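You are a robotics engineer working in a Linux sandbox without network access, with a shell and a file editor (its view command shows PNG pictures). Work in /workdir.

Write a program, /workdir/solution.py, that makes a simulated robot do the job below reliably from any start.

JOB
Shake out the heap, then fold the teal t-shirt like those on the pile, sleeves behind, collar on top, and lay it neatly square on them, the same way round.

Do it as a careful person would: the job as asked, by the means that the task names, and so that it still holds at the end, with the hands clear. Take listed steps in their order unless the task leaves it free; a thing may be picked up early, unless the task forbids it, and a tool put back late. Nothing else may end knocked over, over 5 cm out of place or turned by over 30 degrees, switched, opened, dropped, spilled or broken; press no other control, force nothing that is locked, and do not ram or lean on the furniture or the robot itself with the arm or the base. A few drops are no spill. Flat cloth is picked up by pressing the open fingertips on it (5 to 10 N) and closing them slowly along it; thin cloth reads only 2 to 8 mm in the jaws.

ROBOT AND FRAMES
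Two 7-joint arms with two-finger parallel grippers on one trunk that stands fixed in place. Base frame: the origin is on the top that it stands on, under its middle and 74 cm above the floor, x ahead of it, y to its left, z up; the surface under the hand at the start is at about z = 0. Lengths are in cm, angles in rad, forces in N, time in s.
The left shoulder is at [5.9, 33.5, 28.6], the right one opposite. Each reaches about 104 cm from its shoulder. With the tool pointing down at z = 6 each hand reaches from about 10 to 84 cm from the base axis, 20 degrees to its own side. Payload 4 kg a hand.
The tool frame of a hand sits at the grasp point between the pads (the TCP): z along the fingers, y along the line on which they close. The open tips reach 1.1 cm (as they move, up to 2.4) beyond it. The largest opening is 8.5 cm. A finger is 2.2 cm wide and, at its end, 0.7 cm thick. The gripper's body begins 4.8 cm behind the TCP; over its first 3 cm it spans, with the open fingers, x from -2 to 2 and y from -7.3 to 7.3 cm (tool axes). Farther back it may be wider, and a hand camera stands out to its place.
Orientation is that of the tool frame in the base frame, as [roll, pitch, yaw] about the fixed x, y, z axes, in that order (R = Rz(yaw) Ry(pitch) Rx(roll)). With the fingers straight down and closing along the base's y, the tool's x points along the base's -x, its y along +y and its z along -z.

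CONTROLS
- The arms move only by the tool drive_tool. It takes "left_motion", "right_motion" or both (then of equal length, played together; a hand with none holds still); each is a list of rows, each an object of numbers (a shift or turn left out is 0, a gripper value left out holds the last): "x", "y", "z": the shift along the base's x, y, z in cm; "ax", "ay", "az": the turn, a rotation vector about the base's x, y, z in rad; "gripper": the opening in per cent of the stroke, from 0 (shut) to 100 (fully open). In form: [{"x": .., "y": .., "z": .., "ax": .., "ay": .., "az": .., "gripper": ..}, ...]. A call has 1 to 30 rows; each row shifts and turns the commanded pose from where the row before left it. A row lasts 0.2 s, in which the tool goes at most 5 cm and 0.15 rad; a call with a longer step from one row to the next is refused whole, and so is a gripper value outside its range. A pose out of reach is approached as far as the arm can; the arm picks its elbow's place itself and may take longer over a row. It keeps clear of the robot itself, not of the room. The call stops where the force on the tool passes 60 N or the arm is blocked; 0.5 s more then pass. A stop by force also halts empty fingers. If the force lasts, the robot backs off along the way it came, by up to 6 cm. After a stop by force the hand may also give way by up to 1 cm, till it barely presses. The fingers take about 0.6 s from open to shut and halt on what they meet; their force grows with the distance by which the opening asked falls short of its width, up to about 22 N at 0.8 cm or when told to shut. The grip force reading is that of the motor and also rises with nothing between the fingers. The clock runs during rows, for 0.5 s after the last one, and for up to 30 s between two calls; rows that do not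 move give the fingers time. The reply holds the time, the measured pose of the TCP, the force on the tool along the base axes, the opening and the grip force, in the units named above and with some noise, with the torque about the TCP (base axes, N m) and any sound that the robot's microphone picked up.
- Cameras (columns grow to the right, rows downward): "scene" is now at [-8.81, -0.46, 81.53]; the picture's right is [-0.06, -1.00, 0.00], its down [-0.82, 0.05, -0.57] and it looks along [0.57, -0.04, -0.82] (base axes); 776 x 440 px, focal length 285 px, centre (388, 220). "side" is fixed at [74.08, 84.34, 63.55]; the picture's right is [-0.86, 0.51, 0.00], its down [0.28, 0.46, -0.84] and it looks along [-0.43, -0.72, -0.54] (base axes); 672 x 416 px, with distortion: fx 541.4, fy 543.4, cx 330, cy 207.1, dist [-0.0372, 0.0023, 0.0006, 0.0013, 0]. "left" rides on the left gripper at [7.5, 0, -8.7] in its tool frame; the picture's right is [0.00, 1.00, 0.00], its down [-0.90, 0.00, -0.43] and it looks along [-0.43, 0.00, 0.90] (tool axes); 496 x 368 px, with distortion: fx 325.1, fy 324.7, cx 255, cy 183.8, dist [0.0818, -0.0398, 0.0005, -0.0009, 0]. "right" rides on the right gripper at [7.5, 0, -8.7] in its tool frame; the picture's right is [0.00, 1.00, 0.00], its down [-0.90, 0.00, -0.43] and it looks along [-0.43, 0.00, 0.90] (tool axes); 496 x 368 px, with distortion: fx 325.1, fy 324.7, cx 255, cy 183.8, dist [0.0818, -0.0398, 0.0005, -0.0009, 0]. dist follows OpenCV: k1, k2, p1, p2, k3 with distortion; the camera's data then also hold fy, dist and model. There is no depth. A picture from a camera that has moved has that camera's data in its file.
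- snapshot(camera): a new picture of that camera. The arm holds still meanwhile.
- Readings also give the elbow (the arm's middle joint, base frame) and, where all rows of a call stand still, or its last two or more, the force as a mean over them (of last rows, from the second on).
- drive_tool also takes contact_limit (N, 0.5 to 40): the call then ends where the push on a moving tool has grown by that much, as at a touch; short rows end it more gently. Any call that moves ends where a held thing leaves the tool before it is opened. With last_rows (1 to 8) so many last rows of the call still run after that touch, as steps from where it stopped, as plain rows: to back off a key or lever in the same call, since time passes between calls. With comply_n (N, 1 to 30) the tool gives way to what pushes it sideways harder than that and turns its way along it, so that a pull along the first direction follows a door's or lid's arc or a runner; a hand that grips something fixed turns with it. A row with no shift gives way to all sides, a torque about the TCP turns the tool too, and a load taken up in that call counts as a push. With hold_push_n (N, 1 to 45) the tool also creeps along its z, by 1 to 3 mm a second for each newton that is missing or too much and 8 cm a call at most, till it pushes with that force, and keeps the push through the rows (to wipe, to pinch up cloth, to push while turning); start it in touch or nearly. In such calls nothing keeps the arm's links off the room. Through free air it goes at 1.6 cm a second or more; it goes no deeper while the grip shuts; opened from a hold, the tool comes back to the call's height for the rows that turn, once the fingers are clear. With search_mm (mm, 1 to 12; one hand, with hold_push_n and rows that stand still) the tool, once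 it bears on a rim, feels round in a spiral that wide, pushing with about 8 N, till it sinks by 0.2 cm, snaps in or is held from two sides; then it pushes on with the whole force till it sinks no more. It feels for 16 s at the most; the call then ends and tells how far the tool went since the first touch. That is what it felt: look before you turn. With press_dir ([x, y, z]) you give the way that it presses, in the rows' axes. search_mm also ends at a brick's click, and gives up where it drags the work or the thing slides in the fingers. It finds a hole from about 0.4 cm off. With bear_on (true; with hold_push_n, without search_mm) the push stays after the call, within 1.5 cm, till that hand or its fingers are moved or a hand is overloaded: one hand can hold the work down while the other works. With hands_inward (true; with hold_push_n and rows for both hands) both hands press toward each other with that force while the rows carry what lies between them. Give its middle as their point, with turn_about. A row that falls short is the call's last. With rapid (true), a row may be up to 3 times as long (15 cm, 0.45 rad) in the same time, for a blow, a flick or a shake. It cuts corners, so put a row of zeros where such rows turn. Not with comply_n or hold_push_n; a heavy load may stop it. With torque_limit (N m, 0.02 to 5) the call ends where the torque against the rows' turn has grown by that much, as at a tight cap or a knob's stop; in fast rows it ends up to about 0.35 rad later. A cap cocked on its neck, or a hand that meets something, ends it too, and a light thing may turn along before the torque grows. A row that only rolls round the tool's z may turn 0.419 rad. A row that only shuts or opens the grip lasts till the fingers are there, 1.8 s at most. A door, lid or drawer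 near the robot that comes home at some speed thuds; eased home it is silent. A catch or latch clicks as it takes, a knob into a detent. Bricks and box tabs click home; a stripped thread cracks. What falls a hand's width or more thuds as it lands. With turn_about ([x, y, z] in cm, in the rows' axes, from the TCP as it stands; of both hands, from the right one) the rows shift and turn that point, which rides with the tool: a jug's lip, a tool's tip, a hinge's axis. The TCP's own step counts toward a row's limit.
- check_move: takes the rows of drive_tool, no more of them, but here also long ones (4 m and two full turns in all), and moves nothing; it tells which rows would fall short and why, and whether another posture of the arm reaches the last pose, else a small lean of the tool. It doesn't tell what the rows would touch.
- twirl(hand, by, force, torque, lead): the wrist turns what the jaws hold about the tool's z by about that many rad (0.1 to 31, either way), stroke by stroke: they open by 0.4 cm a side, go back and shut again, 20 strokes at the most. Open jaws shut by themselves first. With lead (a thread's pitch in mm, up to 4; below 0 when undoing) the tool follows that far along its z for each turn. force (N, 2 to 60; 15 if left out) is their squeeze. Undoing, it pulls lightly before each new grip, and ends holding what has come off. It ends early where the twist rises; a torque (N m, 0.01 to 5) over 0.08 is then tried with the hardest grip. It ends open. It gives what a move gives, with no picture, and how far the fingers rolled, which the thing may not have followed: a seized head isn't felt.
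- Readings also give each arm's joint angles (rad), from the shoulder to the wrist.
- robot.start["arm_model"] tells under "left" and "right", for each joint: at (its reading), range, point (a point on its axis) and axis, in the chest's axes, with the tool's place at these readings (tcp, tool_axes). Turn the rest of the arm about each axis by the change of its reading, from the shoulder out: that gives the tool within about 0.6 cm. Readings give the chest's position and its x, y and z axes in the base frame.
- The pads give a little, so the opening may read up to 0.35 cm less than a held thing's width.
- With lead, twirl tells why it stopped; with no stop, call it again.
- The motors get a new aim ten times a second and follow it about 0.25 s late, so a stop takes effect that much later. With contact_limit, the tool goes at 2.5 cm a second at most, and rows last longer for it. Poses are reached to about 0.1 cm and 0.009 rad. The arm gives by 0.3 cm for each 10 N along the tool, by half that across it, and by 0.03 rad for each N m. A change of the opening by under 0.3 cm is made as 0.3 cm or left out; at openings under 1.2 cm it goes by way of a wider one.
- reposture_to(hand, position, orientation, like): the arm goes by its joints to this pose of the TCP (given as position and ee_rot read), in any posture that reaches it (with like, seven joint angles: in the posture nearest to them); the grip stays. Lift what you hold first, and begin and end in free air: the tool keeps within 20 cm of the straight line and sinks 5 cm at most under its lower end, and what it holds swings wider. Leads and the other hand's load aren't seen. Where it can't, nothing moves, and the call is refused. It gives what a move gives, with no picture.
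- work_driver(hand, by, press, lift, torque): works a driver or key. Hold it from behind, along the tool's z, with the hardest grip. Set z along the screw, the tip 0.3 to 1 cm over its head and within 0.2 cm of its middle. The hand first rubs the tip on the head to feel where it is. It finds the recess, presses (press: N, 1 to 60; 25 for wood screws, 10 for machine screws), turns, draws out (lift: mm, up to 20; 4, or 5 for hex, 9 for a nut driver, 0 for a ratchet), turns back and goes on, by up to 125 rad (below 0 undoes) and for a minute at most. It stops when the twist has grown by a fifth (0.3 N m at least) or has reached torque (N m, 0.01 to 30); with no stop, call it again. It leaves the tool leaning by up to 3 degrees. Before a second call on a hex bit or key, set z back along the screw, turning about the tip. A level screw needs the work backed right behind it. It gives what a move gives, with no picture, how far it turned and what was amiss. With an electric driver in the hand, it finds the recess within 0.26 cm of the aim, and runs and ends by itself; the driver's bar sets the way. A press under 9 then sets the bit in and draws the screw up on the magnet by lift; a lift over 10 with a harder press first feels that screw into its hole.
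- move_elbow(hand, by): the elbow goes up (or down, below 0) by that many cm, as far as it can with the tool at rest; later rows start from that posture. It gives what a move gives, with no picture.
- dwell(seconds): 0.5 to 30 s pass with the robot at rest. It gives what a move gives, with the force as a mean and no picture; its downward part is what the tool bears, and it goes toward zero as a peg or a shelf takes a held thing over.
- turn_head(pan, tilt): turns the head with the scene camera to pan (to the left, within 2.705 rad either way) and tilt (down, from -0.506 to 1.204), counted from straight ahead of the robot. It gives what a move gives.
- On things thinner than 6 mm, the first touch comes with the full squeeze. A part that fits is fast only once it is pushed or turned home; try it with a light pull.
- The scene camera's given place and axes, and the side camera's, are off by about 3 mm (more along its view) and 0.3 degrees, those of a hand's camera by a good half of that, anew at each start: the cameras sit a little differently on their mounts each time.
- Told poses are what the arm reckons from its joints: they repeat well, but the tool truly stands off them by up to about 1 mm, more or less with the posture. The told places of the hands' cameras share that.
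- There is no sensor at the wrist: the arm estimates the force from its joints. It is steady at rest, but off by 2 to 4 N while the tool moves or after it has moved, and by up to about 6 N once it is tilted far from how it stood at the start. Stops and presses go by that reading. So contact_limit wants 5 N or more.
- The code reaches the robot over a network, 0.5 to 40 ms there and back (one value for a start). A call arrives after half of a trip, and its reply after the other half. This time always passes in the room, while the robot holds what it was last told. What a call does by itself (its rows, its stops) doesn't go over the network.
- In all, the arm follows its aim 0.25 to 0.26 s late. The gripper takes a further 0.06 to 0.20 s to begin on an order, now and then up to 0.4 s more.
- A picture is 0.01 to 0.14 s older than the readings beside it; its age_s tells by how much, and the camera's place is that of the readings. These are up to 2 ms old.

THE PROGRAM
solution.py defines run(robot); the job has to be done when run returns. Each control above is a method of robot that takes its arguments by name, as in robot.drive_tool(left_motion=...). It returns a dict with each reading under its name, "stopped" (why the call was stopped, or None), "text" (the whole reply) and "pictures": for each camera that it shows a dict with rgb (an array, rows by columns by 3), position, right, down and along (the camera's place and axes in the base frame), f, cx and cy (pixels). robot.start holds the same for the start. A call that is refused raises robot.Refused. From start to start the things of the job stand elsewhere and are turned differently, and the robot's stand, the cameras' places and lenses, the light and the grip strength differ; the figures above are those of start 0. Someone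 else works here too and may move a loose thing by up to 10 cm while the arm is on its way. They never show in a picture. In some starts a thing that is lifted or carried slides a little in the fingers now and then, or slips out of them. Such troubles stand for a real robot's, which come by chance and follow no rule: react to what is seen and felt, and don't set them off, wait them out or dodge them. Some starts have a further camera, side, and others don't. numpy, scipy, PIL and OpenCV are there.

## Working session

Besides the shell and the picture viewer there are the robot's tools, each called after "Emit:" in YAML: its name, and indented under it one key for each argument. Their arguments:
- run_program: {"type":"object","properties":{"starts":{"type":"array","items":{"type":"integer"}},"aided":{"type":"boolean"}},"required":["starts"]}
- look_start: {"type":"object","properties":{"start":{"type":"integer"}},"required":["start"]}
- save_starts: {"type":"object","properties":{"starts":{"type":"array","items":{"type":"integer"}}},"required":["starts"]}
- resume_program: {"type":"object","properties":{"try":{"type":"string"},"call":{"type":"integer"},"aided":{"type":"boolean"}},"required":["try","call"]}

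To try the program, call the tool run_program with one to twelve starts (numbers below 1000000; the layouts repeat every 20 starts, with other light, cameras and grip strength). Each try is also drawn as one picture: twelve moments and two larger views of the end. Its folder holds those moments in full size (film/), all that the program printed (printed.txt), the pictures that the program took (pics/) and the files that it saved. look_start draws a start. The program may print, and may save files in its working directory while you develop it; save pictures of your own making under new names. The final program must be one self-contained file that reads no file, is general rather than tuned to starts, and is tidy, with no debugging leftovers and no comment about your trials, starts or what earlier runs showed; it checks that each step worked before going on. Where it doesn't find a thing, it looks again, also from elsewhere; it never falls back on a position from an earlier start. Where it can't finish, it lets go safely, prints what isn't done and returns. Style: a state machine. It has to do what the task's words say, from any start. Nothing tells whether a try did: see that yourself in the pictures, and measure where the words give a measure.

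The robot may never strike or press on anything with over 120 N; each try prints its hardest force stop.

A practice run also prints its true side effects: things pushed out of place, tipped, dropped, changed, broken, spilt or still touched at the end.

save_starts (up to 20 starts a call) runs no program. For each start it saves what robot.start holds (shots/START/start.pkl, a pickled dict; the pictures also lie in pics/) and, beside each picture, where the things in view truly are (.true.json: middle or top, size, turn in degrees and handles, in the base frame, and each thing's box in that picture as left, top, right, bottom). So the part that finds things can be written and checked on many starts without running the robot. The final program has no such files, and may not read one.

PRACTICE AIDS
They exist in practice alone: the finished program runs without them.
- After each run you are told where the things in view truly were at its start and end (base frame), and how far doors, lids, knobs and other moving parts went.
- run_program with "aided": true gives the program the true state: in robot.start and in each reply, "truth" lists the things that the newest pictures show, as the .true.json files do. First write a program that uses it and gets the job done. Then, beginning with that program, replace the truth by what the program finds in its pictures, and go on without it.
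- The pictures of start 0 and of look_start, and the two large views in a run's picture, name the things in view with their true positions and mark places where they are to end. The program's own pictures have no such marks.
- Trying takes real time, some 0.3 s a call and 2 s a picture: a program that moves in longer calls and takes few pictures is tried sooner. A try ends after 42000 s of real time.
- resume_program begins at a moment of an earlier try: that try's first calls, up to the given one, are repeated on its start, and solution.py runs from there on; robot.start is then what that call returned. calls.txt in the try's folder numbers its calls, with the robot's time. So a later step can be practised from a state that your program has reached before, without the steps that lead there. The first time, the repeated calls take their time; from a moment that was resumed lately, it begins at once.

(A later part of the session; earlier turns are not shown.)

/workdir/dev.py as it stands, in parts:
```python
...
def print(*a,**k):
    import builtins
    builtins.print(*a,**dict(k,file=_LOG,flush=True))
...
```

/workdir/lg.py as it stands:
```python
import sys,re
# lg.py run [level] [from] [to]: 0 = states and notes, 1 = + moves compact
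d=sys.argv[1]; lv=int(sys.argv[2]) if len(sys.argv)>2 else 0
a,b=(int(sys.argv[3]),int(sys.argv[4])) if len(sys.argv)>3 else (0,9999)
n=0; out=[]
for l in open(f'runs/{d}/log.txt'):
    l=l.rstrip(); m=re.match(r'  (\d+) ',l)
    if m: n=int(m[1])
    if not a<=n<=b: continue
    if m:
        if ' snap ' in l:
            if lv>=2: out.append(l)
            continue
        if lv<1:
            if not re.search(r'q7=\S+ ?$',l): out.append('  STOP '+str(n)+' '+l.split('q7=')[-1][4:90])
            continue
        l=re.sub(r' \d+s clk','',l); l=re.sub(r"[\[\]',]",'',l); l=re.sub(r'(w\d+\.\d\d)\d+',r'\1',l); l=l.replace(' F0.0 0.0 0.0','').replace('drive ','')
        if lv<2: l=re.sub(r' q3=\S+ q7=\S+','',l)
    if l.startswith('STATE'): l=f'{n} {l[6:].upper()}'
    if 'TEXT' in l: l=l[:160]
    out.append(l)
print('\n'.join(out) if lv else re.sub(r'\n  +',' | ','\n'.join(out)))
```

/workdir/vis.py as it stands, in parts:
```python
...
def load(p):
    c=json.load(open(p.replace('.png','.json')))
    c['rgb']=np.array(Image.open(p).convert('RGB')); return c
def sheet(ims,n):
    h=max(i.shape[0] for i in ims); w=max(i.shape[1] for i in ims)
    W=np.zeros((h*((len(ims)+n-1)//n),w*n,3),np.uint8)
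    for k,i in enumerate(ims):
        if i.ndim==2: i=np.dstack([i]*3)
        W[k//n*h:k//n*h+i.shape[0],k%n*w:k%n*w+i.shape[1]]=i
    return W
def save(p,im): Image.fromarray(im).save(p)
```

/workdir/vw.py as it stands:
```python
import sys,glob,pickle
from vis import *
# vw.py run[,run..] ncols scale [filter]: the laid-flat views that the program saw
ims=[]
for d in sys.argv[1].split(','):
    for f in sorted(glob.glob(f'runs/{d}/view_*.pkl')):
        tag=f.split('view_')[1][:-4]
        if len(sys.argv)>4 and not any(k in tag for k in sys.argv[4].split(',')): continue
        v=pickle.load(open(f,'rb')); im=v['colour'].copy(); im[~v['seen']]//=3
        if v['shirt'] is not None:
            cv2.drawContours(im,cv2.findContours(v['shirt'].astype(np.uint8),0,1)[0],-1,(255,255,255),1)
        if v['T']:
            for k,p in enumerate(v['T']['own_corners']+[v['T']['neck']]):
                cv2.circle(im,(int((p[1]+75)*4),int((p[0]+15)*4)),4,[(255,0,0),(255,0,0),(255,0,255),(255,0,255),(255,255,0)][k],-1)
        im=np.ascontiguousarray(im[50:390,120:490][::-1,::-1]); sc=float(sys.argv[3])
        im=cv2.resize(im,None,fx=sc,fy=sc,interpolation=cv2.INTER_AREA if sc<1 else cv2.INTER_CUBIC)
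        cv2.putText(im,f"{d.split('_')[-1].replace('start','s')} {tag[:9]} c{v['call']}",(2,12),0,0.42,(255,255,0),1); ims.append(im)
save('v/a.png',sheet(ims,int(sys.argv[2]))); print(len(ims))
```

Emit:
run_program:
  starts: [0,1,2,3,4,5,7,8,9,10,11,12]
  aided: true

```text
start 0: the program ran to its end; ended at 180 s after 83 calls; force stops 0; side effects: none; picture: runs/008_start0/film.png
truly, at the start (base frame, cm): teal t-shirt middle [35.9, 5.6, 3.5], its own corners (two of the hem, then the upper outer ends) [[30.0, 0.2, 0.2], [34.0, 6.9, 0.1], [44.1, -0.2, 0.1], [26.5, 6.5, 0.4]], the middle of its top edge [46.1, 8.3, 0.2], 17% lying open; folded teal t-shirt middle [29.4, 42.2, 3.9], turned -138.0 degrees; folded teal t-shirt middle [29.3, 41.3, 1.8], turned -139.0 degrees; shirt board middle [28.9, 42.2, 0.4], turned -139.0 degrees
truly, at the end (base frame, cm): teal t-shirt middle [42.1, 5.5, 1.3], its own corners (two of the hem, then the upper outer ends) [[14.9, -6.0, 0.4], [29.0, 2.2, 0.1], [58.8, 21.5, 2.3], [41.7, 0.9, 0.1]], the middle of its top edge [54.6, 18.0, 1.7], 36% lying open; coil kit board middle [40.2, -11.4, -18.1], turned -135.0 degrees; magnet rotor middle [48.1, -12.0, -15.1], turned -123.0 degrees

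start 1: the program ran to its end; ended at 176 s after 251 calls; force stops 0; side effects: camp shirt is still touched; picture: runs/008_start1/film.png
truly, at the start (base frame, cm): teal t-shirt middle [36.2, 2.9, 3.5], its own corners (two of the hem, then the upper outer ends) [[42.2, 8.3, 0.2], [38.1, 1.6, 0.1], [28.0, 8.7, 0.1], [45.6, 2.0, 0.4]], the middle of its top edge [26.0, 0.2, 0.2], 17% lying open; folded teal t-shirt middle [29.7, 41.0, 3.9], turned -137.0 degrees; folded teal t-shirt middle [29.7, 40.1, 1.8], turned -139.0 degrees; shirt board middle [29.2, 41.0, 0.4], turned -138.0 degrees
truly, at the end (base frame, cm): teal t-shirt middle [7.2, 14.3, 8.5], its own corners (two of the hem, then the upper outer ends) [[9.7, -12.3, 0.4], [7.3, 13.6, 1.4], [6.0, 27.9, 31.6], [8.2, 4.8, 0.1]], the middle of its top edge [11.7, 26.5, 7.2], 17% lying open; folded teal t-shirt middle [29.7, 41.0, 3.9], turned -137.0 degrees; folded teal t-shirt middle [29.7, 40.1, 1.8], turned -139.0 degrees; shirt board middle [29.2, 41.0, 0.4], turned -138.0 degrees

start 2: the program ran to its end; ended at 176 s after 77 calls; force stops 0; side effects: camp shirt is still touched; picture: runs/008_start2/film.png
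truly, at the start (base frame, cm): teal t-shirt middle [35.9, 5.6, 3.5], its own corners (two of the hem, then the upper outer ends) [[30.0, 0.2, 0.2], [34.0, 6.9, 0.1], [44.1, -0.2, 0.1], [26.5, 6.5, 0.4]], the middle of its top edge [46.1, 8.3, 0.2], 17% lying open; folded teal t-shirt middle [29.0, 41.2, 3.9], turned -122.0 degrees; folded teal t-shirt middle [29.9, 40.8, 1.8], turned -124.0 degrees; shirt board middle [28.5, 41.1, 0.4], turned -123.0 degrees
truly, at the end (base frame, cm): teal t-shirt middle [7.3, 17.8, 10.0], its own corners (two of the hem, then the upper outer ends) [[7.3, -7.4, 0.2], [-0.5, 20.7, 0.2], [6.1, 28.8, 33.7], [10.3, 12.7, 0.4]], the middle of its top edge [6.8, 27.1, 14.2], 19% lying open; folded teal t-shirt middle [29.0, 41.2, 3.9], turned -122.0 degrees; folded teal t-shirt middle [29.9, 40.8, 1.8], turned -124.0 degrees; shirt board middle [28.5, 41.1, 0.4], turned -123.0 degrees

start 3: the program ran to its end; ended at 196 s after 84 calls; force stops 0; side effects: none; picture: runs/008_start3/film.png
truly, at the start (base frame, cm): teal t-shirt middle [34.5, 4.4, 3.7], its own corners (two of the hem, then the upper outer ends) [[28.8, 8.3, 0.2], [34.1, 7.3, 0.2], [43.0, -2.7, 0.1], [29.0, 0.9, 0.5]], the middle of its top edge [36.6, 1.5, 5.7], 17% lying open; folded teal t-shirt middle [29.0, 39.8, 3.9], turned -142.0 degrees; folded teal t-shirt middle [28.7, 38.7, 1.8], turned -143.0 degrees; shirt board middle [28.5, 39.9, 0.4], turned -142.0 degrees
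truly, at the end (base frame, cm): teal t-shirt middle [41.2, 8.7, 0.6], its own corners (two of the hem, then the upper outer ends) [[66.1, -4.2, 0.6], [39.5, -18.8, 0.2], [16.0, 1.4, 0.1], [51.6, 34.0, 2.1]], the middle of its top edge [29.2, 22.6, 1.0], 86% lying open; folded teal t-shirt middle [29.0, 39.8, 3.9], turned -142.0 degrees; folded teal t-shirt middle [28.6, 38.7, 1.8], turned -143.0 degrees; shirt board middle [28.5, 39.9, 0.4], turned -142.0 degrees

start 4: the program ran to its end; ended at 178 s after 86 calls; force stops 0; side effects: none; picture: runs/008_start4/film.png
truly, at the start (base frame, cm): teal t-shirt middle [37.6, 4.1, 3.7], its own corners (two of the hem, then the upper outer ends) [[43.3, 0.2, 0.2], [38.0, 1.2, 0.2], [29.2, 11.2, 0.1], [43.1, 7.6, 0.5]], the middle of its top edge [35.5, 7.1, 5.7], 16% lying open; folded teal t-shirt middle [31.2, 39.4, 3.9], turned -123.0 degrees; folded teal t-shirt middle [32.1, 38.9, 1.8], turned -124.0 degrees; shirt board middle [30.7, 39.3, 0.4], turned -124.0 degrees
truly, at the end (base frame, cm): teal t-shirt middle [39.2, -2.2, 0.7], its own corners (two of the hem, then the upper outer ends) [[46.7, 22.6, 0.2], [65.0, 3.7, 0.2], [44.5, -30.1, 0.9], [13.3, 9.6, 1.3]], the middle of its top edge [26.6, -10.7, 0.8], 80% lying open

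start 5: the program ran to its end; ended at 195 s after 95 calls; force stops 0; side effects: camp shirt is still touched; picture: runs/008_start5/film.png
truly, at the start (base frame, cm): teal t-shirt middle [37.6, 4.1, 3.7], its own corners (two of the hem, then the upper outer ends) [[43.3, 0.2, 0.2], [38.0, 1.2, 0.2], [29.2, 11.2, 0.1], [43.1, 7.6, 0.5]], the middle of its top edge [35.5, 7.1, 5.7], 16% lying open; folded teal t-shirt middle [27.7, 41.2, 3.9], turned -131.0 degrees; folded teal t-shirt middle [28.4, 40.4, 1.8], turned -132.0 degrees; shirt board middle [27.2, 41.2, 0.4], turned -132.0 degrees
truly, at the end (base frame, cm): teal t-shirt middle [4.3, -1.9, 23.7], its own corners (two of the hem, then the upper outer ends) [[5.8, 27.3, 31.0], [9.6, 0.9, 12.2], [3.1, -30.1, 34.3], [4.2, 8.2, 2.3]], the middle of its top edge [-2.4, -12.8, 18.2], 19% lying open; folded teal t-shirt middle [27.7, 41.2, 3.9], turned -131.0 degrees; folded teal t-shirt middle [28.4, 40.4, 1.8], turned -132.0 degrees; shirt board middle [27.2, 41.2, 0.4], turned -132.0 degrees

start 7: the program ran to its end; ended at 190 s after 77 calls; force stops 0; side effects: none; picture: runs/008_start7/film.png
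truly, at the start (base frame, cm): teal t-shirt middle [34.5, 4.4, 3.7], its own corners (two of the hem, then the upper outer ends) [[28.8, 8.3, 0.2], [34.1, 7.3, 0.2], [43.0, -2.7, 0.1], [29.0, 0.9, 0.5]], the middle of its top edge [36.6, 1.4, 5.7], 17% lying open; folded teal t-shirt middle [30.2, 38.3, 3.9], turned -138.0 degrees; folded teal t-shirt middle [30.2, 37.3, 1.8], turned -139.0 degrees; shirt board middle [29.7, 38.3, 0.4], turned -138.0 degrees
truly, at the end (base frame, cm): teal t-shirt middle [38.5, 4.7, 0.6], its own corners (two of the hem, then the upper outer ends) [[68.2, 3.4, 1.0], [45.3, -23.3, 1.0], [11.2, -6.6, 1.2], [48.0, 30.3, 0.1]], the middle of its top edge [34.4, 6.6, 0.2], 77% lying open; folded teal t-shirt middle [30.2, 38.3, 3.9], turned -138.0 degrees; folded teal t-shirt middle [30.2, 37.3, 1.8], turned -139.0 degrees; shirt board middle [29.7, 38.3, 0.4], turned -138.0 degrees

start 8: the program ran to its end; ended at 176 s after 255 calls; force stops 0; side effects: camp shirt is still touched; picture: runs/008_start8/film.png
truly, at the start (base frame, cm): teal t-shirt middle [36.2, 2.9, 3.5], its own corners (two of the hem, then the upper outer ends) [[42.2, 8.3, 0.2], [38.1, 1.6, 0.1], [28.0, 8.7, 0.1], [45.6, 2.1, 0.4]], the middle of its top edge [26.0, 0.2, 0.2], 17% lying open; folded teal t-shirt middle [27.7, 41.4, 3.9], turned -126.0 degrees; folded teal t-shirt middle [28.7, 40.9, 1.8], turned -127.0 degrees; shirt board middle [27.2, 41.3, 0.4], turned -126.0 degrees
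truly, at the end (base frame, cm): teal t-shirt middle [7.1, 14.3, 8.7], its own corners (two of the hem, then the upper outer ends) [[9.3, -12.6, 0.2], [9.9, 13.3, 0.7], [5.9, 27.5, 30.8], [8.4, 5.1, 0.1]], the middle of its top edge [11.3, 28.9, 8.7], 18% lying open; folded teal t-shirt middle [27.7, 41.4, 3.9], turned -126.0 degrees; folded teal t-shirt middle [28.7, 40.9, 1.8], turned -127.0 degrees; shirt board middle [27.2, 41.3, 0.4], turned -126.0 degrees

start 9: the program ran to its end; ended at 185 s after 80 calls; force stops 0; side effects: camp shirt is still touched; picture: runs/008_start9/film.png
truly, at the start (base frame, cm): teal t-shirt middle [36.2, 2.9, 3.5], its own corners (two of the hem, then the upper outer ends) [[42.2, 8.3, 0.2], [38.1, 1.6, 0.1], [28.0, 8.7, 0.1], [45.6, 2.0, 0.4]], the middle of its top edge [26.0, 0.2, 0.2], 17% lying open; folded teal t-shirt middle [27.9, 43.5, 3.9], turned -136.0 degrees; folded teal t-shirt middle [27.9, 42.7, 1.8], turned -137.0 degrees; shirt board middle [27.4, 43.5, 0.4], turned -136.0 degrees
truly, at the end (base frame, cm): teal t-shirt middle [5.3, -3.1, 26.0], its own corners (two of the hem, then the upper outer ends) [[4.8, 29.2, 33.3], [1.5, 8.8, 9.0], [4.2, -22.7, 26.0], [8.9, 0.4, 11.8]], the middle of its top edge [7.1, -21.9, 28.1], 17% lying open; folded teal t-shirt middle [27.9, 43.5, 3.9], turned -136.0 degrees; folded teal t-shirt middle [27.9, 42.7, 1.8], turned -137.0 degrees; shirt board middle [27.4, 43.5, 0.4], turned -136.0 degrees

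start 10: the program ran to its end; ended at 177 s after 87 calls; force stops 0; side effects: none; picture: runs/008_start10/film.png
truly, at the start (base frame, cm): teal t-shirt middle [37.6, 4.1, 3.7], its own corners (two of the hem, then the upper outer ends) [[43.3, 0.2, 0.2], [38.0, 1.2, 0.2], [29.2, 11.2, 0.1], [43.1, 7.6, 0.5]], the middle of its top edge [35.5, 7.1, 5.7], 16% lying open; folded teal t-shirt middle [30.4, 40.3, 3.9], turned -131.0 degrees; folded teal t-shirt middle [31.1, 39.5, 1.8], turned -132.0 degrees; shirt board middle [29.9, 40.3, 0.4], turned -131.0 degrees
truly, at the end (base frame, cm): teal t-shirt middle [42.1, 9.4, 0.4], its own corners (two of the hem, then the upper outer ends) [[68.3, -5.2, 0.2], [38.1, -19.7, 1.2], [12.7, 8.4, 0.6], [60.0, 31.6, 0.9]], the middle of its top edge [33.0, 26.5, 3.2], 96% lying open

start 11: the program ran to its end; ended at 175 s after 92 calls; force stops 0; side effects: none; picture: runs/008_start11/film.png
truly, at the start (base frame, cm): teal t-shirt middle [37.6, 4.1, 3.7], its own corners (two of the hem, then the upper outer ends) [[43.3, 0.2, 0.2], [38.0, 1.2, 0.2], [29.2, 11.2, 0.1], [43.1, 7.6, 0.5]], the middle of its top edge [35.5, 7.0, 5.7], 16% lying open; folded teal t-shirt middle [29.3, 40.3, 3.9], turned -143.0 degrees; folded teal t-shirt middle [28.9, 39.1, 1.8], turned -145.0 degrees; shirt board middle [28.8, 40.4, 0.4], turned -144.0 degrees
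truly, at the end (base frame, cm): teal t-shirt middle [43.0, 9.9, 1.0], its own corners (two of the hem, then the upper outer ends) [[53.3, -11.6, 1.1], [43.6, -13.8, 1.9], [43.0, 19.5, 2.5], [37.6, 18.6, 1.0]], the middle of its top edge [34.8, 28.1, 1.4], 53% lying open; folded teal t-shirt middle [29.3, 40.3, 3.9], turned -143.0 degrees; folded teal t-shirt middle [28.9, 39.1, 1.8], turned -145.0 degrees; shirt board middle [28.8, 40.4, 0.4], turned -144.0 degrees

start 12: the program ran to its end; ended at 179 s after 163 calls; force stops 0; side effects: camp shirt is still touched; picture: runs/008_start12/film.png
truly, at the start (base frame, cm): teal t-shirt middle [35.9, 5.6, 3.5], its own corners (two of the hem, then the upper outer ends) [[30.0, 0.2, 0.2], [34.0, 6.8, 0.1], [44.1, -0.2, 0.1], [26.5, 6.4, 0.4]], the middle of its top edge [46.1, 8.3, 0.2], 17% lying open; folded teal t-shirt middle [29.2, 39.7, 3.9], turned -131.0 degrees; folded teal t-shirt middle [29.9, 38.9, 1.8], turned -132.0 degrees; shirt board middle [28.7, 39.7, 0.4], turned -132.0 degrees
truly, at the end (base frame, cm): teal t-shirt middle [52.5, 17.9, 6.7], its own corners (two of the hem, then the upper outer ends) [[63.5, 35.1, -5.8], [47.1, 13.4, 0.2], [48.4, 4.2, 27.1], [60.1, 35.3, -1.3]], the middle of its top edge [45.8, 12.1, 3.4], 23% lying open
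```

```bash
cd /workdir; for i in 3 10 4 1; do echo "== $i"; python3 lg.py 008_start$i 0 | sed "s/'//g" | cut -c1-230 | head -24; done
```

```text
== 3
VARIANT {side_lean: 0.0, half_lean: 0.0, drag: 3.0}
0 SURVEY | pile [29.0, 39.9] collar -52.5 [23.0, 20.6] top 3.8 emblem [-2.8, 0.8]
7 INSPECT | shirt area 255 long 22.0
9 SHAKE
15 INSPECT | shirt area 433 long 30.2
17 SHAKE
23 INSPECT | shirt area 692 long 49.7
25 STRETCH | hang ease 4.9 | STOP 31 stopped in row 12 (right hand): the force on the tool changed by as much as was asked; | lay 0.0 [43.0, -1.0] 0.0 | TEXT ["right hand out of reach, approached as far as the arm can: row 13 (row
stretch: an arm fell short of its goal
35 LET_GO
45 INSPECT | shirt area 626 long 49.7
47 SHAKE
53 INSPECT | shirt area 638 long 48.5
55 STRETCH | hang ease 4.9 | STOP 61 stopped in row 13 (right hand): the force on the tool changed by as much as was asked; | lay 0.1 [43.0, -1.0] 0.0
68 INSPECT | shirt area 1003 long 54.1 | fits [c10.62 o0.57 e43, c10.97 o0.58 e27] [32.1, 2.5] -119.0 | fits [c0.59 o0.92 e6, c0.64 o0.92 e8, c0.96 o0.88 e53, c1.00 o0.88 e52] [42.9, 1.2] 57.0
70 SPREAD | hang ease -1.1 | hem hand right side 1 | lay -0.2 [41.0, 3.0] 130.0
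GIVEUP too many attempts
END survey inspect shake inspect shake inspect stretch let_go inspect shake inspect stretch inspect spread
== 10
VARIANT {side_lean: 0.8, side_opening: 32, half_lean: 0.7, shake: 2, drag: 8.0}
0 SURVEY | pile [30.2, 40.4] collar -45.0 [23.0, 20.8] top 4.0 emblem [-2.7, 0.5]
7 INSPECT | shirt area 339 long 25.1
9 SHAKE
15 INSPECT | shirt area 518 long 48.4
17 STRETCH | hang ease 4.9 | STOP 23 stopped in row 10 (right hand): the force on the tool changed by as much as was asked; | lay -0.1 [33.0, 13.0] 135.0
30 INSPECT | shirt area 1333 long 55.2 | fits [c4.73 o0.78 e6, c5.76 o0.73 e44] [37.3, 3.5] 134.3 | fits [c0.55 o0.94 e6, c0.60 o0.94 e6, c1.81 o0.86 e38, c1.88 o0.86 e43] [36.2, 4.9] 132.3
32 SPREAD | hang ease 5.7 | STOP 38 stopped in row 10 (right hand): the force on the tool changed by as much as was asked; | hem hand right side 1 | lay -1.0 [41.0, 5.0] 120.0
46 INSPECT | shirt area 1472 long 55.2 | fits [c2.14 o0.88 e6, c4.67 o0.78 e44] [42.8, 11.0] 116.9 | fits [c0.74 o0.93 e5, c1.42 o0.90 e6, c1.68 o0.89 e9, c1.88 o0.89 e8] [42.2, 11.9] 117.2
48 SPREAD | hang ease 1.3 | STOP 54 stopped in row 10 (right hand): the force on the tool changed by as much as was asked; | hem hand right side -1 | lay -0.7 [39.0, 1.0] 140.0
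63 INSPECT | shirt area 1596 long 55.1 | fits [c1.20 o0.92 e8, c5.20 o0.77 e48] [35.7, -0.6] 148.9 | fits [c0.75 o0.94 e9, c0.97 o0.93 e12, c1.00 o0.93 e8, c1.17 o0.92 e8] [35.6, -0.9] 150.7 | HELP: best fit is wrong; 9 good ones
65 SPREAD | hang ease 5.7 | STOP 71 stopped in row 6 (right hand): the force on the tool changed by as much as was asked;  | hem hand right side 1 | lay -0.9 [43.0, 7.0] 120.0
79 INSPECT | TEXT [right hand out of reach, approached as far as the arm can: row 1 (row 1: joint 4 at its end (1 is at the shoulder); short by 5.9 cm and 0.0 rad)]
inspect: an arm fell short of its goal
80 LET_GO | TEXT [right hand out of reach, approached as far as the arm can: row 3 (row 3: joint 4 at its end (1 is at the shoulder); short by 1.0 cm and 0.0 rad)]
let_go: an arm fell short of its goal
81 LET_GO | TEXT [right hand out of reach, approached as far as the arm can: row 3 (row 3: joint 4 at its end (1 is at the shoulder); short by 1.9 cm and 0.0 rad)]
let_go: an arm fell short of its goal
82 LET_GO | TEXT [right hand out of reach, approached as far as the arm can: row 3 (row 3: joint 4 at its end (1 is at the shoulder); short by 1.9 cm and 0.0 rad)]
let_go: an arm fell short of its goal
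83 LET_GO | TEXT [right hand out of reach, approached as far as the arm can: row 3 (row 3: joint 4 at its end (1 is at the shoulder); short by 1.9 cm and 0.0 rad)]
let_go: an arm fell short of its goal
84 LET_GO | TEXT [right hand out of reach, approached as far as the arm can: row 3 (row 3: joint 4 at its end (1 is at the shoulder); short by 1.9 cm and 0.0 rad)]
let_go: an arm fell short of its goal
== 4
VARIANT {side_lean: 0.0, half_lean: 0.0, drag: 3.0}
0 SURVEY | pile [30.9, 39.2] collar -33.5 [22.8, 20.6] top 3.9 emblem [-2.7, 0.8]
7 INSPECT | shirt area 345 long 25.1
9 SHAKE
15 INSPECT | shirt area 655 long 50.0
17 STRETCH | hang ease 4.9 | STOP 23 stopped in row 10 (left hand): the force on the tool changed by as much as was asked;  | lay -0.1 [33.0, 13.0] 135.0
30 INSPECT | shirt area 1145 long 51.5 | fits [c6.97 o0.69 e8, c8.17 o0.66 e41] [36.3, 5.4] 131.5 | fits [c0.63 o0.93 e9, c0.85 o0.90 e8, c2.30 o0.83 e41, c2.51 o0.83 e33] [34.4, 5.9] 134.3 | HELP: best fit is wrong; 2 good ones
32 SPREAD | hang ease 1.2 | STOP 38 stopped in row 6 (left hand): the force on the tool changed by as much as was asked; t | hem hand left side -1 | lay -0.6 [39.0, 3.0] 220.0
46 INSPECT | shirt area 1376 long 54.5 | fits [c4.23 o0.80 e10, c6.09 o0.73 e47] [43.1, -3.6] -130.5 | fits [c1.12 o0.92 e10, c2.48 o0.85 e20, c2.57 o0.83 e42, c2.67 o0.85 e14] [42.4, -5.7] -130.0 | HELP: best fit is wrong; 0 good
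48 SHAKE
54 INSPECT | shirt area 767 long 52.4 | fits [c14.57 o0.46 e40, c14.59 o0.46 e41] [47.2, -2.8] 30.0 | fits [c2.12 o0.80 e21, c2.15 o0.80 e22, c2.48 o0.78 e22, c2.49 o0.77 e22] [38.4, 2.4] -30.5 | HELP: best fit is wrong; 0 good on
56 STRETCH | hang ease 3.8 | STOP 62 stopped in row 10 (left hand): the force on the tool changed by as much as was asked;  | lay -0.3 [33.0, 13.0] 135.0
69 INSPECT | shirt area 1171 long 56.1 | fits [c5.38 o0.74 e31, c8.77 o0.65 e43] [39.0, 10.0] -87.2 | fits [c0.21 o0.96 e6, c0.23 o0.96 e6, c1.37 o0.86 e36, c1.40 o0.87 e36] [36.9, 10.9] -90.0
71 SPREAD | hang ease 5.7 | STOP 77 stopped in row 10 (left hand): the force on the tool changed by as much as was asked;  | hem hand left side -1 | lay -1.2 [39.0, 3.0] 220.0
GIVEUP too many attempts
END survey inspect shake inspect stretch inspect spread inspect shake inspect stretch inspect spread
== 1
VARIANT {}
0 SURVEY | pile [29.6, 41.3] collar -47.5 [23.0, 20.6] top 3.7 emblem [-2.6, 0.8]
7 INSPECT | shirt area 280 long 24.5
9 SHAKE
15 INSPECT | shirt area 522 long 43.5
17 SHAKE
23 INSPECT | shirt area 656 long 56.2
25 STRETCH | hang ease 5.1 | lay 0.1 [43.0, -1.0] 0.0 | TEXT ["right hand out of reach, approached as far as the arm can: row 13 (row 13: the arm would meet the robots body; short by 4.3 cm and 0.0 rad)"]
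stretch: an arm fell short of its goal
35 LET_GO | TEXT ["right hand out of reach, approached as far as the arm can: row 2 (row 2: the arm would meet the robots body; short by 1.2 cm and 0.052 rad)"]
let_go: an arm fell short of its goal
39 LET_GO | TEXT ["right hand out of reach, approached as far as the arm can: row 2 (row 2: the arm would meet the robots body; short by 7.3 cm and 0.279 rad)"]
let_go: an arm fell short of its goal
43 LET_GO | TEXT ["right hand out of reach, approached as far as the arm can: row 2 (row 2: the arm would meet the robots body; short by 7.3 cm and 0.279 rad)"]
let_go: an arm fell short of its goal
47 LET_GO | TEXT ["right hand out of reach, approached as far as the arm can: row 2 (row 2: the arm would meet the robots body; short by 7.3 cm and 0.279 rad)"]
let_go: an arm fell short of its goal
51 LET_GO | TEXT ["right hand out of reach, approached as far as the arm can: row 2 (row 2: the arm would meet the robots body; short by 7.3 cm and 0.279 rad)"]
let_go: an arm fell short of its goal
55 LET_GO | TEXT ["right hand out of reach, approached as far as the arm can: row 2 (row 2: the arm would meet the robots body; short by 7.3 cm and 0.279 rad)"]
let_go: an arm fell short of its goal
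59 LET_GO | TEXT ["right hand out of reach, approached as far as the arm can: row 2 (row 2: the arm would meet the robots body; short by 7.3 cm and 0.279 rad)"]
let_go: an arm fell short of its goal
63 LET_GO | TEXT ["right hand out of reach, approached as far as the arm can: row 2 (row 2: the arm would meet the robots body; short by 7.3 cm and 0.279 rad)"]
```

```bash
cd /workdir; for i in 0 2 5 7 8 9 11 12; do echo "== $i $(grep END runs/008_start$i/log.txt | sed 's/inspect //g; s/\(let_go \)\+/LG /g')"; grep -h "TEXT" runs/008_start$i/log.txt | head -1 | cut -c1-170; done; for i in 0 3 10 11; do tail -4 runs/008_start$i/log.txt | grep -m1 clk | cut -c1-30; done; python3 vw.py 008_start10,008_start4,008_start3,008_start7 7 0.72
```

```text
== 0 END survey shake shake stretch LG shake stretch LG let_go
      TEXT ["left hand out of reach, approached as far as the arm can: row 13 (row 13: the arm would meet the robot's body; short by 4.3 cm and 0.0 rad)"]
== 2 END survey shake shake stretch LG shake stretch LG let_go
      TEXT ["right hand out of reach, approached as far as the arm can: row 13 (row 13: the arm would meet the robot's body; short by 4.3 cm and 0.0 rad)"]
== 5 END survey shake stretch LG shake stretch LG shake stretch
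      TEXT ["right hand out of reach, approached as far as the arm can: row 13 (row 13: the arm would meet the robot's body; short by 2.1 cm and 0.0 rad)"]
== 7 END survey shake shake stretch spread shake stretch
== 8 END survey shake shake stretch LG let_go
      TEXT ["right hand out of reach, approached as far as the arm can: row 13 (row 13: the arm would meet the robot's body; short by 4.3 cm and 0.0 rad)"]
== 9 END survey shake stretch shake stretch LG shake stretch
      TEXT ["left hand out of reach, approached as far as the arm can: row 13 (row 13: the arm would meet the robot's body; short by 0.8 cm and 0.0 rad)"]
== 11 END survey shake stretch spread fold_sides LG let_go
      TEXT ['right hand out of reach, approached as far as the arm can: row 5 (row 5: joint 6 at its end (1 is at the shoulder); short by 2.4 cm and 0.0 rad)']
== 12 END survey shake shake LG let_go
      TEXT ['left hand out of reach, approached as far as the arm can: row 7 (row 7: joint 1 at its end (1 is at the shoulder); short by 0.8 cm and 0.017 rad)']
  80 6540s clk 177.9 drive 23 
  81 7168s clk 194.0 drive 29 
23
```

View /workdir/v/a.png

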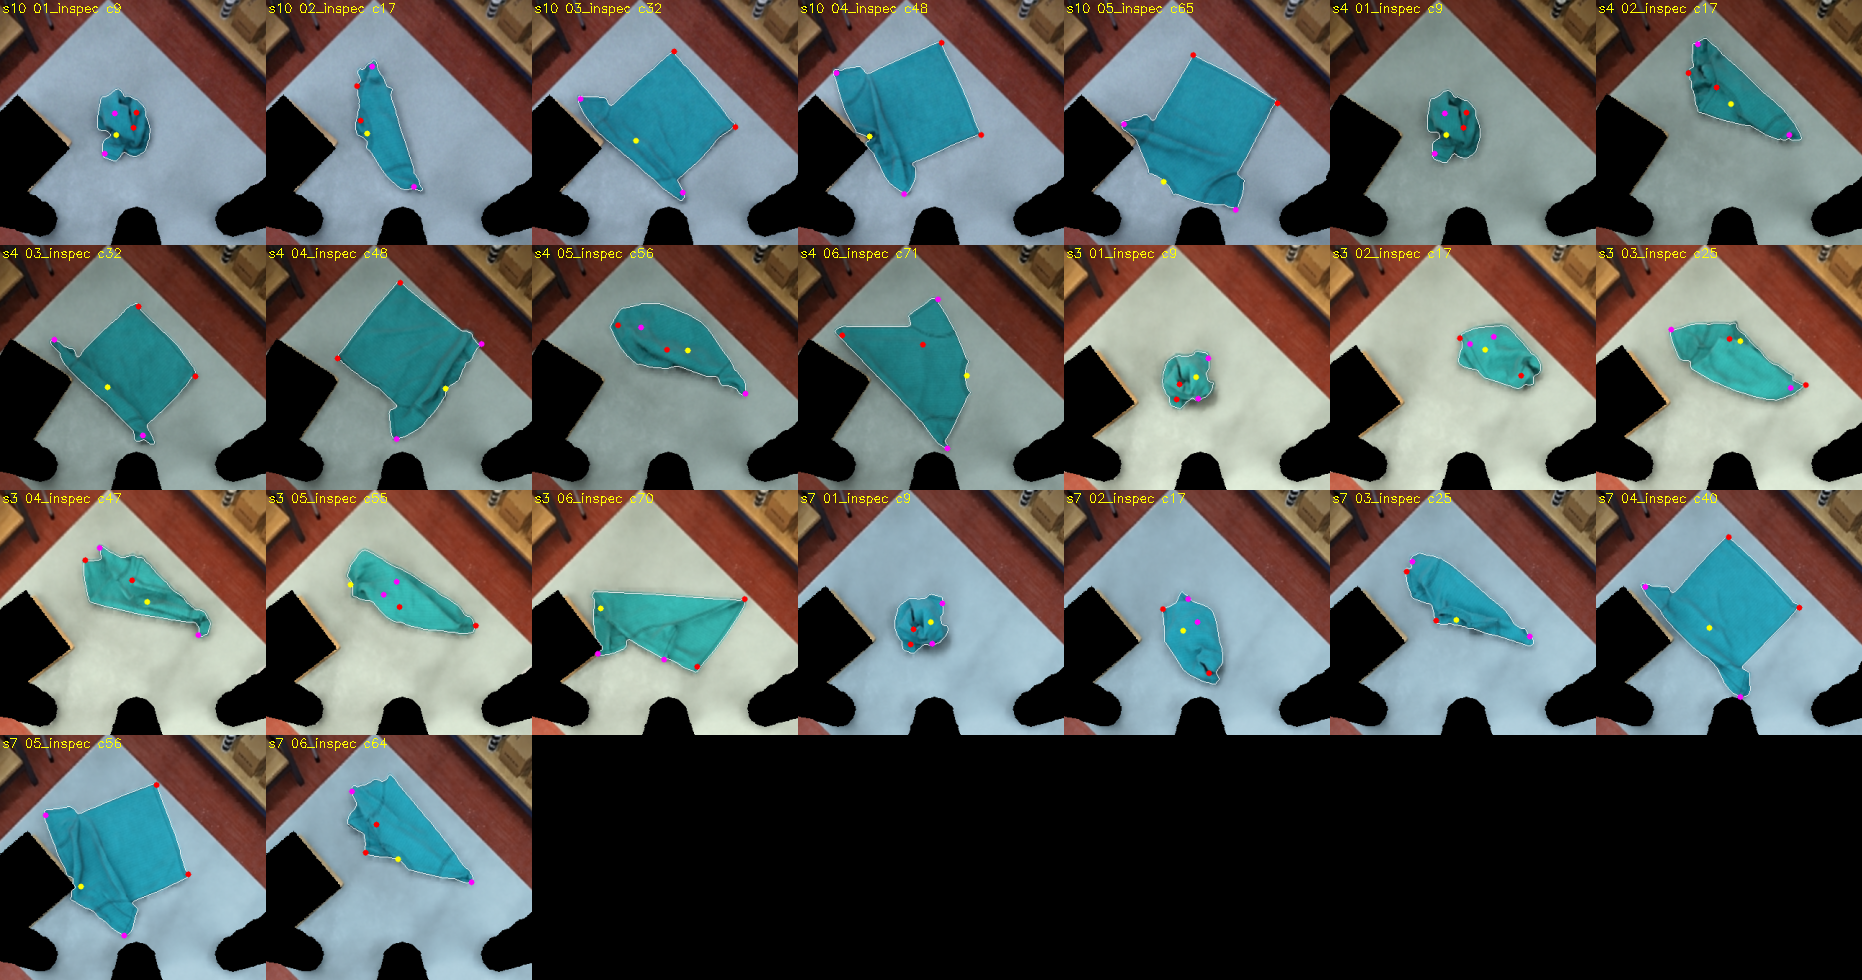

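```bash
cd /workdir && python3 lg.py 008_start11 1 30 80 | sed "s/'//g" | cut -c1-200 | grep -v "^  [0-9]* .*turn" | head -50; python3 vw.py 008_start11 4 1.0
```

```text
  30 67.5 5  l47.9 24.3 11.4 w3.87 F-1.1 0.1 -2.0 r48.0 -26.2 11.4 w3.83 F1.3 -0.7 -1.8
30 INSPECT
  31 69.6 8 rapid l42.0 44.2 30.4 w8.52 F0.5 -1.2 -0.9 r42.0 -44.2 30.4 w8.52 F2.5 1.9 -2.0
  shirt area 1283 long 55.1
  fits [c5.63 o0.74 e49, c5.81 o0.74 e11] [27.9, -5.4] 97.4
  fits [c0.49 o0.94 e9, c2.24 o0.84 e47, c2.68 o0.83 e47, c3.21 o0.79 e49] [35.8, -6.0] 0.6
32 SPREAD
  hang ease 5.7
  33 74.4 15 rapid l45.9 19.6 3.1 w3.87 F-0.7 -1.1 -0.8 r14.1 10.1 3.2 w3.87 F2.8 0.4 0.5
  34 78.3 11 hold_p press_ l45.9 19.5 2.8 w0.36 F-1.4 -1.9 7.9 r14.1 10.2 2.6 w0.23 F1.9 -0.9 6.1
  35 82.1 10 rapid l43.2 16.5 58.1 w0.33 F-1.6 -0.9 -0.9 r43.2 -16.4 58.1 w0.23 F2.3 -0.4 -1.4
  38 84.6 10 contac l43.1 21.3 58.1 w0.33 F-1.7 -5.7 0.6 r43.1 -21.2 58.0 w0.23 F2.0 5.2 -2.5
  39 87.1 7 rapid l43.2 20.8 58.1 w0.33 F-2.5 -3.6 -0.7 r43.1 -20.7 58.0 w0.23 F3.4 2.6 -2.7
  hem hand right side 1
  lay -0.7 [41.0, 5.0] 120.0
  43 94.0 30  l55.7 33.7 3.3 w0.33 F-0.8 -3.6 0.8 r64.6 -6.0 3.4 w0.23 F1.2 1.0 -0.9
  46 96.7 5  l60.6 35.0 11.1 w3.83 F-1.0 0.0 -0.5 r69.6 -5.0 11.2 w3.83 F3.1 -1.5 -1.5
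46 INSPECT
  47 100.2 8 rapid l42.0 44.2 30.2 w8.52 F-1.2 -0.6 -1.3 r42.0 -44.1 30.3 w8.52 F1.8 -0.1 -0.9
  shirt area 1629 long 55.8
  fits [c0.66 o0.94 e4, c4.21 o0.79 e54] [43.6, 9.3] 110.0
48 FOLD_SIDES
  49 102.8 8 rapid l34.8 9.7 58.7 w8.52 F-1.7 -0.8 -0.4 r42.0 -44.1 30.3 w8.52 F1.8 -0.1 -0.8
  shirt area 1623 long 55.4
  fits [c0.66 o0.94 e4, c4.13 o0.80 e54] [43.2, 9.6] 108.1
  ease 2.2
  51 107.5 12 rapid l62.1 27.2 3.0 w2.68 F-0.3 -0.6 0.0 r65.7 -6.7 3.0 w2.76 F2.7 -0.3 -1.6
  52 115.7 10 hold_p press_ l62.1 27.2 2.6 w0.6 F-1.8 -0.1 6.9 r65.8 -6.6 2.6 w0.23 F1.8 -0.3 7.7
  53 119.3 15  l37.1 19.0 3.3 w0.23 F-0.6 -0.5 0.9 r54.0 -10.5 3.2 w0.23 F2.3 -1.6 -0.5
  56 122.5 5  l32.3 17.4 11.3 w3.24 F-1.0 0.4 -2.5 r49.2 -12.0 11.1 w3.24 F4.3 -0.1 -2.6
  57 125.2 9 rapid l34.1 10.2 58.6 w8.48 F-1.7 -1.2 -0.9 r41.8 -44.1 30.1 w8.52 F2.7 1.3 -1.7
  shirt area 1261 long 50.3
  ease 0.3
  59 128.6 12 rapid l16.8 11.3 2.8 w2.72 F-1.3 -0.7 -1.4 r35.8 -15.2 2.7 w2.68 F4.2 -0.4 -0.2
  60 136.7 10 hold_p press_ l16.8 11.2 2.6 w0.2 F-2.2 -0.8 6.4 r36.0 -15.2 2.6 w0.48 F5.2 -1.2 6.9
  61 140.8 18  l44.9 20.5 2.9 w0.2 F-1.2 -0.5 3.4 r44.9 -12.2 2.8 w0.23 F2.2 0.9 2.4
  64 143.7 5  l49.6 22.0 10.9 w3.2 F0.4 -0.2 1.8 r48.8 -10.9 8.6 w3.24 F2.8 0.8 0.8
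      TEXT [right hand out of reach, approached as far as the arm can: row 5 (row 5: joint 6 at its end (1 is at the shoulder); short by 2.4 cm and 0.0 rad)]
fold_sides: an arm fell short of its goal
64 LET_GO
  65 144.9 4  l49.6 22.0 14.2 w5.08 F-0.7 0.4 2.1 r48.9 -10.9 9.5 w5.12 F3.6 1.6 0.7
      TEXT [right hand out of reach, approached as far as the arm can: row 3 (row 3: joint 6 at its end (1 is at the shoulder); short by 2.3 cm and 0.017 rad)
let_go: an arm fell short of its goal
65 LET_GO
  66 146.0 4  l49.7 22.0 17.4 w5.08 F-0.3 -1.1 1.3 r48.9 -10.9 10.4 w5.12 F3.3 1.2 0.5
      TEXT [right hand out of reach, approached as far as the arm can: row 3 (row 3: joint 6 at its end (1 is at the shoulder); short by 2.3 cm and 0.017 rad)
let_go: an arm fell short of its goal
66 LET_GO
  67 147.2 4  l49.7 22.0 20.6 w5.08 F-0.9 -0.4 1.8 r48.9 -10.9 11.2 w5.12 F1.9 1.6 -0.1
      TEXT [right hand out of reach, approached as far as the arm can: row 3 (row 3: joint 6 at its end (1 is at the shoulder); short by 2.5 cm and 0.0 rad)]
6
```

View /workdir/v/a.png

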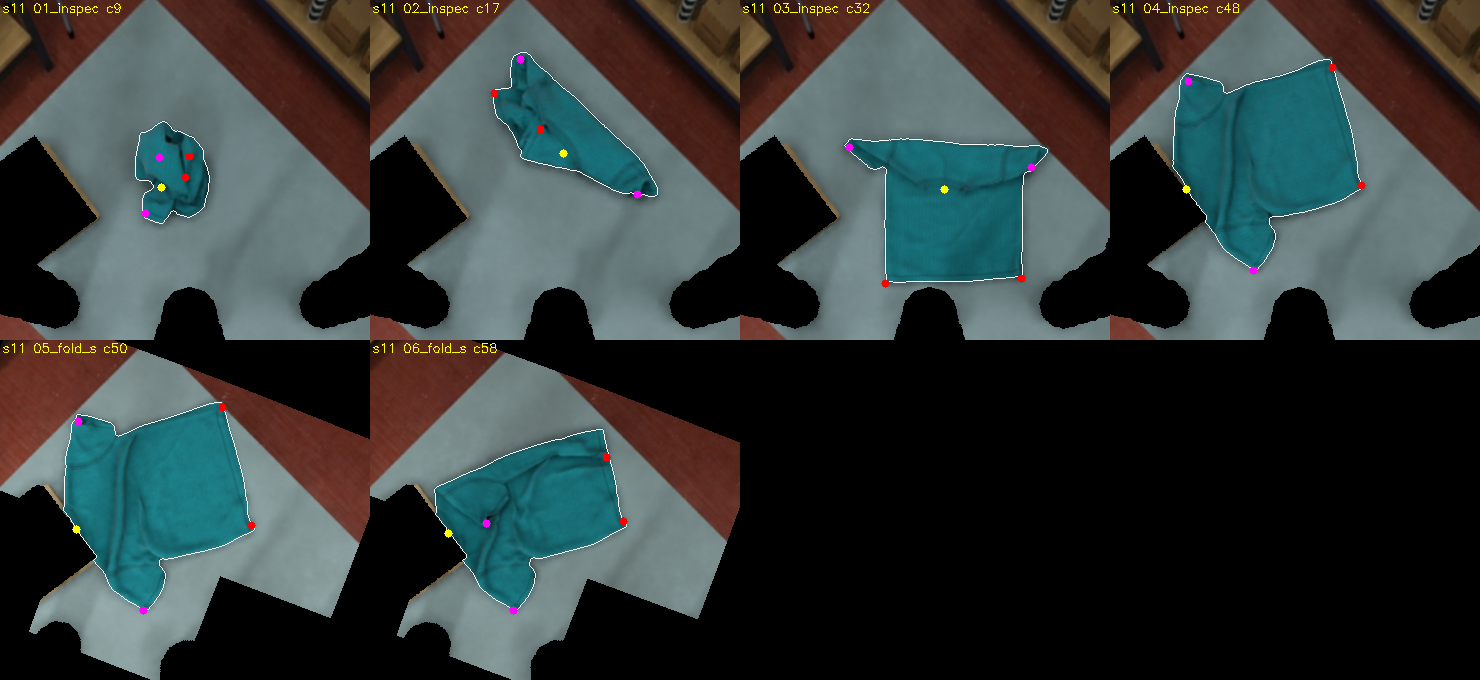

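View /workdir/runs/008_start11/film.png

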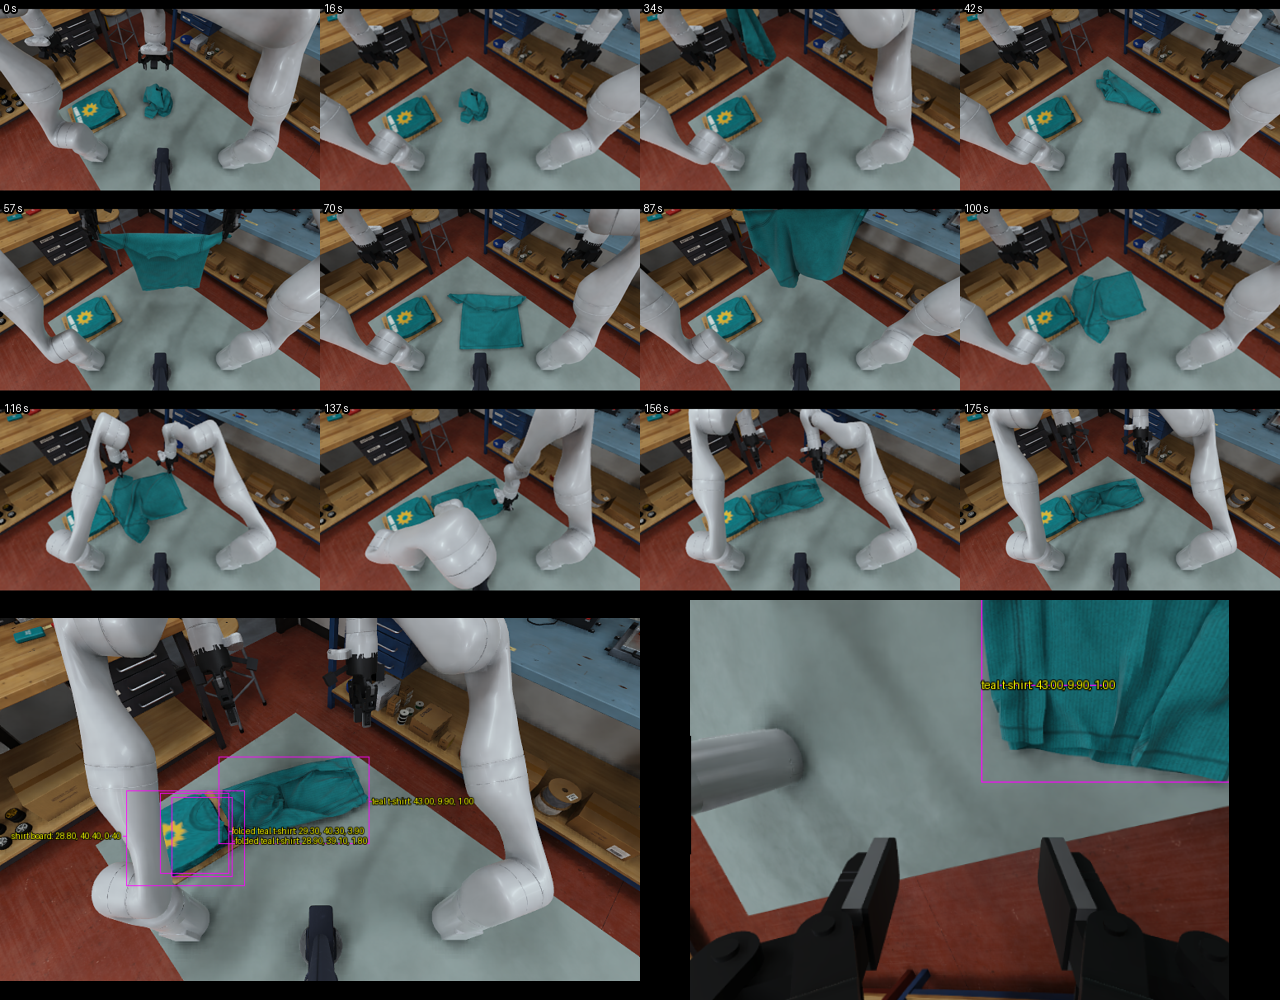

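```bash
cd /workdir && which gcc cc clang tcc g++ rustc go as ld; python3 -c "import numba" 2>&1 | tail -1; for i in 0 1 2 3 4 5 7 8 9 10 11 12; do grep clk runs/008_start$i/log.txt | tail -1 | awk '{printf "%s/%s ", $2,$4}'; done; echo; ls runs/008_start11/film runs/008_start11/pics | tr '\n' ' ' | cut -c1-900; sed -n 48,54p runs/008_start11/calls.txt | cut -c1-200; python3 - <<'E'
import pickle,glob
from vis import *
a=pickle.load(open('runs/008_start11/snap_058_left.pkl','rb')); print(a['T'])
fs=sorted(glob.glob('runs/008_start11/pics/*scene.png'))
ims=[load(fs[k])['rgb'][:300,190:590] for k in (4,5,6,9,10,11,12,13)]
for im,k in zip(ims,(4,5,6,9,10,11,12,13)): print(fs[k][-14:],end=' ')
save('v/a.png',sheet(ims,4))
E
```

```text
ModuleNotFoundError: No module named 'numba'
6599s/179.5 6885s/176.2 6324s/176.3 7225s/196.2 6239s/177.9 6563s/195.1 6682s/190.5 6437s/175.8 6840s/185.3 5809s/177.1 5145s/175.1 7681s/179.2 
runs/008_start11/film: 00_0s.png 01_16s.png 02_34s.png 03_42s.png 04_57s.png 05_70s.png 06_87s.png 07_100s.png 08_116s.png 09_137s.png 10_156s.png 11_175s.png  runs/008_start11/pics: 000_left.json 000_left.png 000_right.json 000_right.png 000_scene.json 000_scene.png 000_side.json 000_side.png 004_scene.json 004_scene.png 006_right.json 006_right.png 008_right.json 008_right.png 011_scene.json 011_scene.png 017_side.json 017_side.png 018_scene.json 018_scene.png 022_scene.json 022_scene.png 027_side.json 027_side.png 028_scene.json 028_scene.png 031_side.json 031_side.png 032_scene.json 032_scene.png 035_side.json 035_side.png 036_scene.json 036_scene.png 039_scene.json 039_scene.png 044_side.json 044_side.png 045_scene.json 045_scene.png 048_side.json 048_side.png 049_scene.json 049_scene.png 050_scene.json 050_scene.png 053_side.json 053_side.png 054_scene.json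 054_scene.png 058_scene.
48 100.3 s snapshot
49 102.8 s drive_tool
50 102.8 s snapshot
51 107.5 s drive_tool
52 115.7 s drive_tool
53 119.3 s drive_tool
54 119.3 s snapshot
{'name': 'teal t-shirt', 'centre': [40.2, 9.2, 0.7], 'corners': [[44.6, 31.4, 0.4], [14.8, 11.7, 0.4], [35.9, -16.7, 1.2], [60.2, -10.6, 0.2]], 'top_z': 3.6, 'own_corners': [[53.2, -11.6, 1.2], [37.1, -15.8, 0.2], [14.8, 11.7, 0.4], [36.7, 18.3, 1.2]], 'lies_open': 0.7, 'neck': [34.0, 27.9, 1.5]}
/022_scene.png /028_scene.png /032_scene.png /045_scene.png /049_scene.png /050_scene.png /054_scene.png /058_scene.png which: no gcc in (/usr/local/sbin:/usr/local/bin:/usr/sbin:/usr/bin:/sbin:/bin)
which: no cc in (/usr/local/sbin:/usr/local/bin:/usr/sbin:/usr/bin:/sbin:/bin)
which: no clang in (/usr/local/sbin:/usr/local/bin:/usr/sbin:/usr/bin:/sbin:/bin)
which: no tcc in (/usr/local/sbin:/usr/local/bin:/usr/sbin:/usr/bin:/sbin:/bin)
which: no g++ in (/usr/local/sbin:/usr/local/bin:/usr/sbin:/usr/bin:/sbin:/bin)
which: no rustc in (/usr/local/sbin:/usr/local/bin:/usr/sbin:/usr/bin:/sbin:/bin)
which: no go in (/usr/local/sbin:/usr/local/bin:/usr/sbin:/usr/bin:/sbin:/bin)
which: no as in (/usr/local/sbin:/usr/local/bin:/usr/sbin:/usr/bin:/sbin:/bin)
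which: no ld in (/usr/local/sbin:/usr/local/bin:/usr/sbin:/usr/bin:/sbin:/bin)
```

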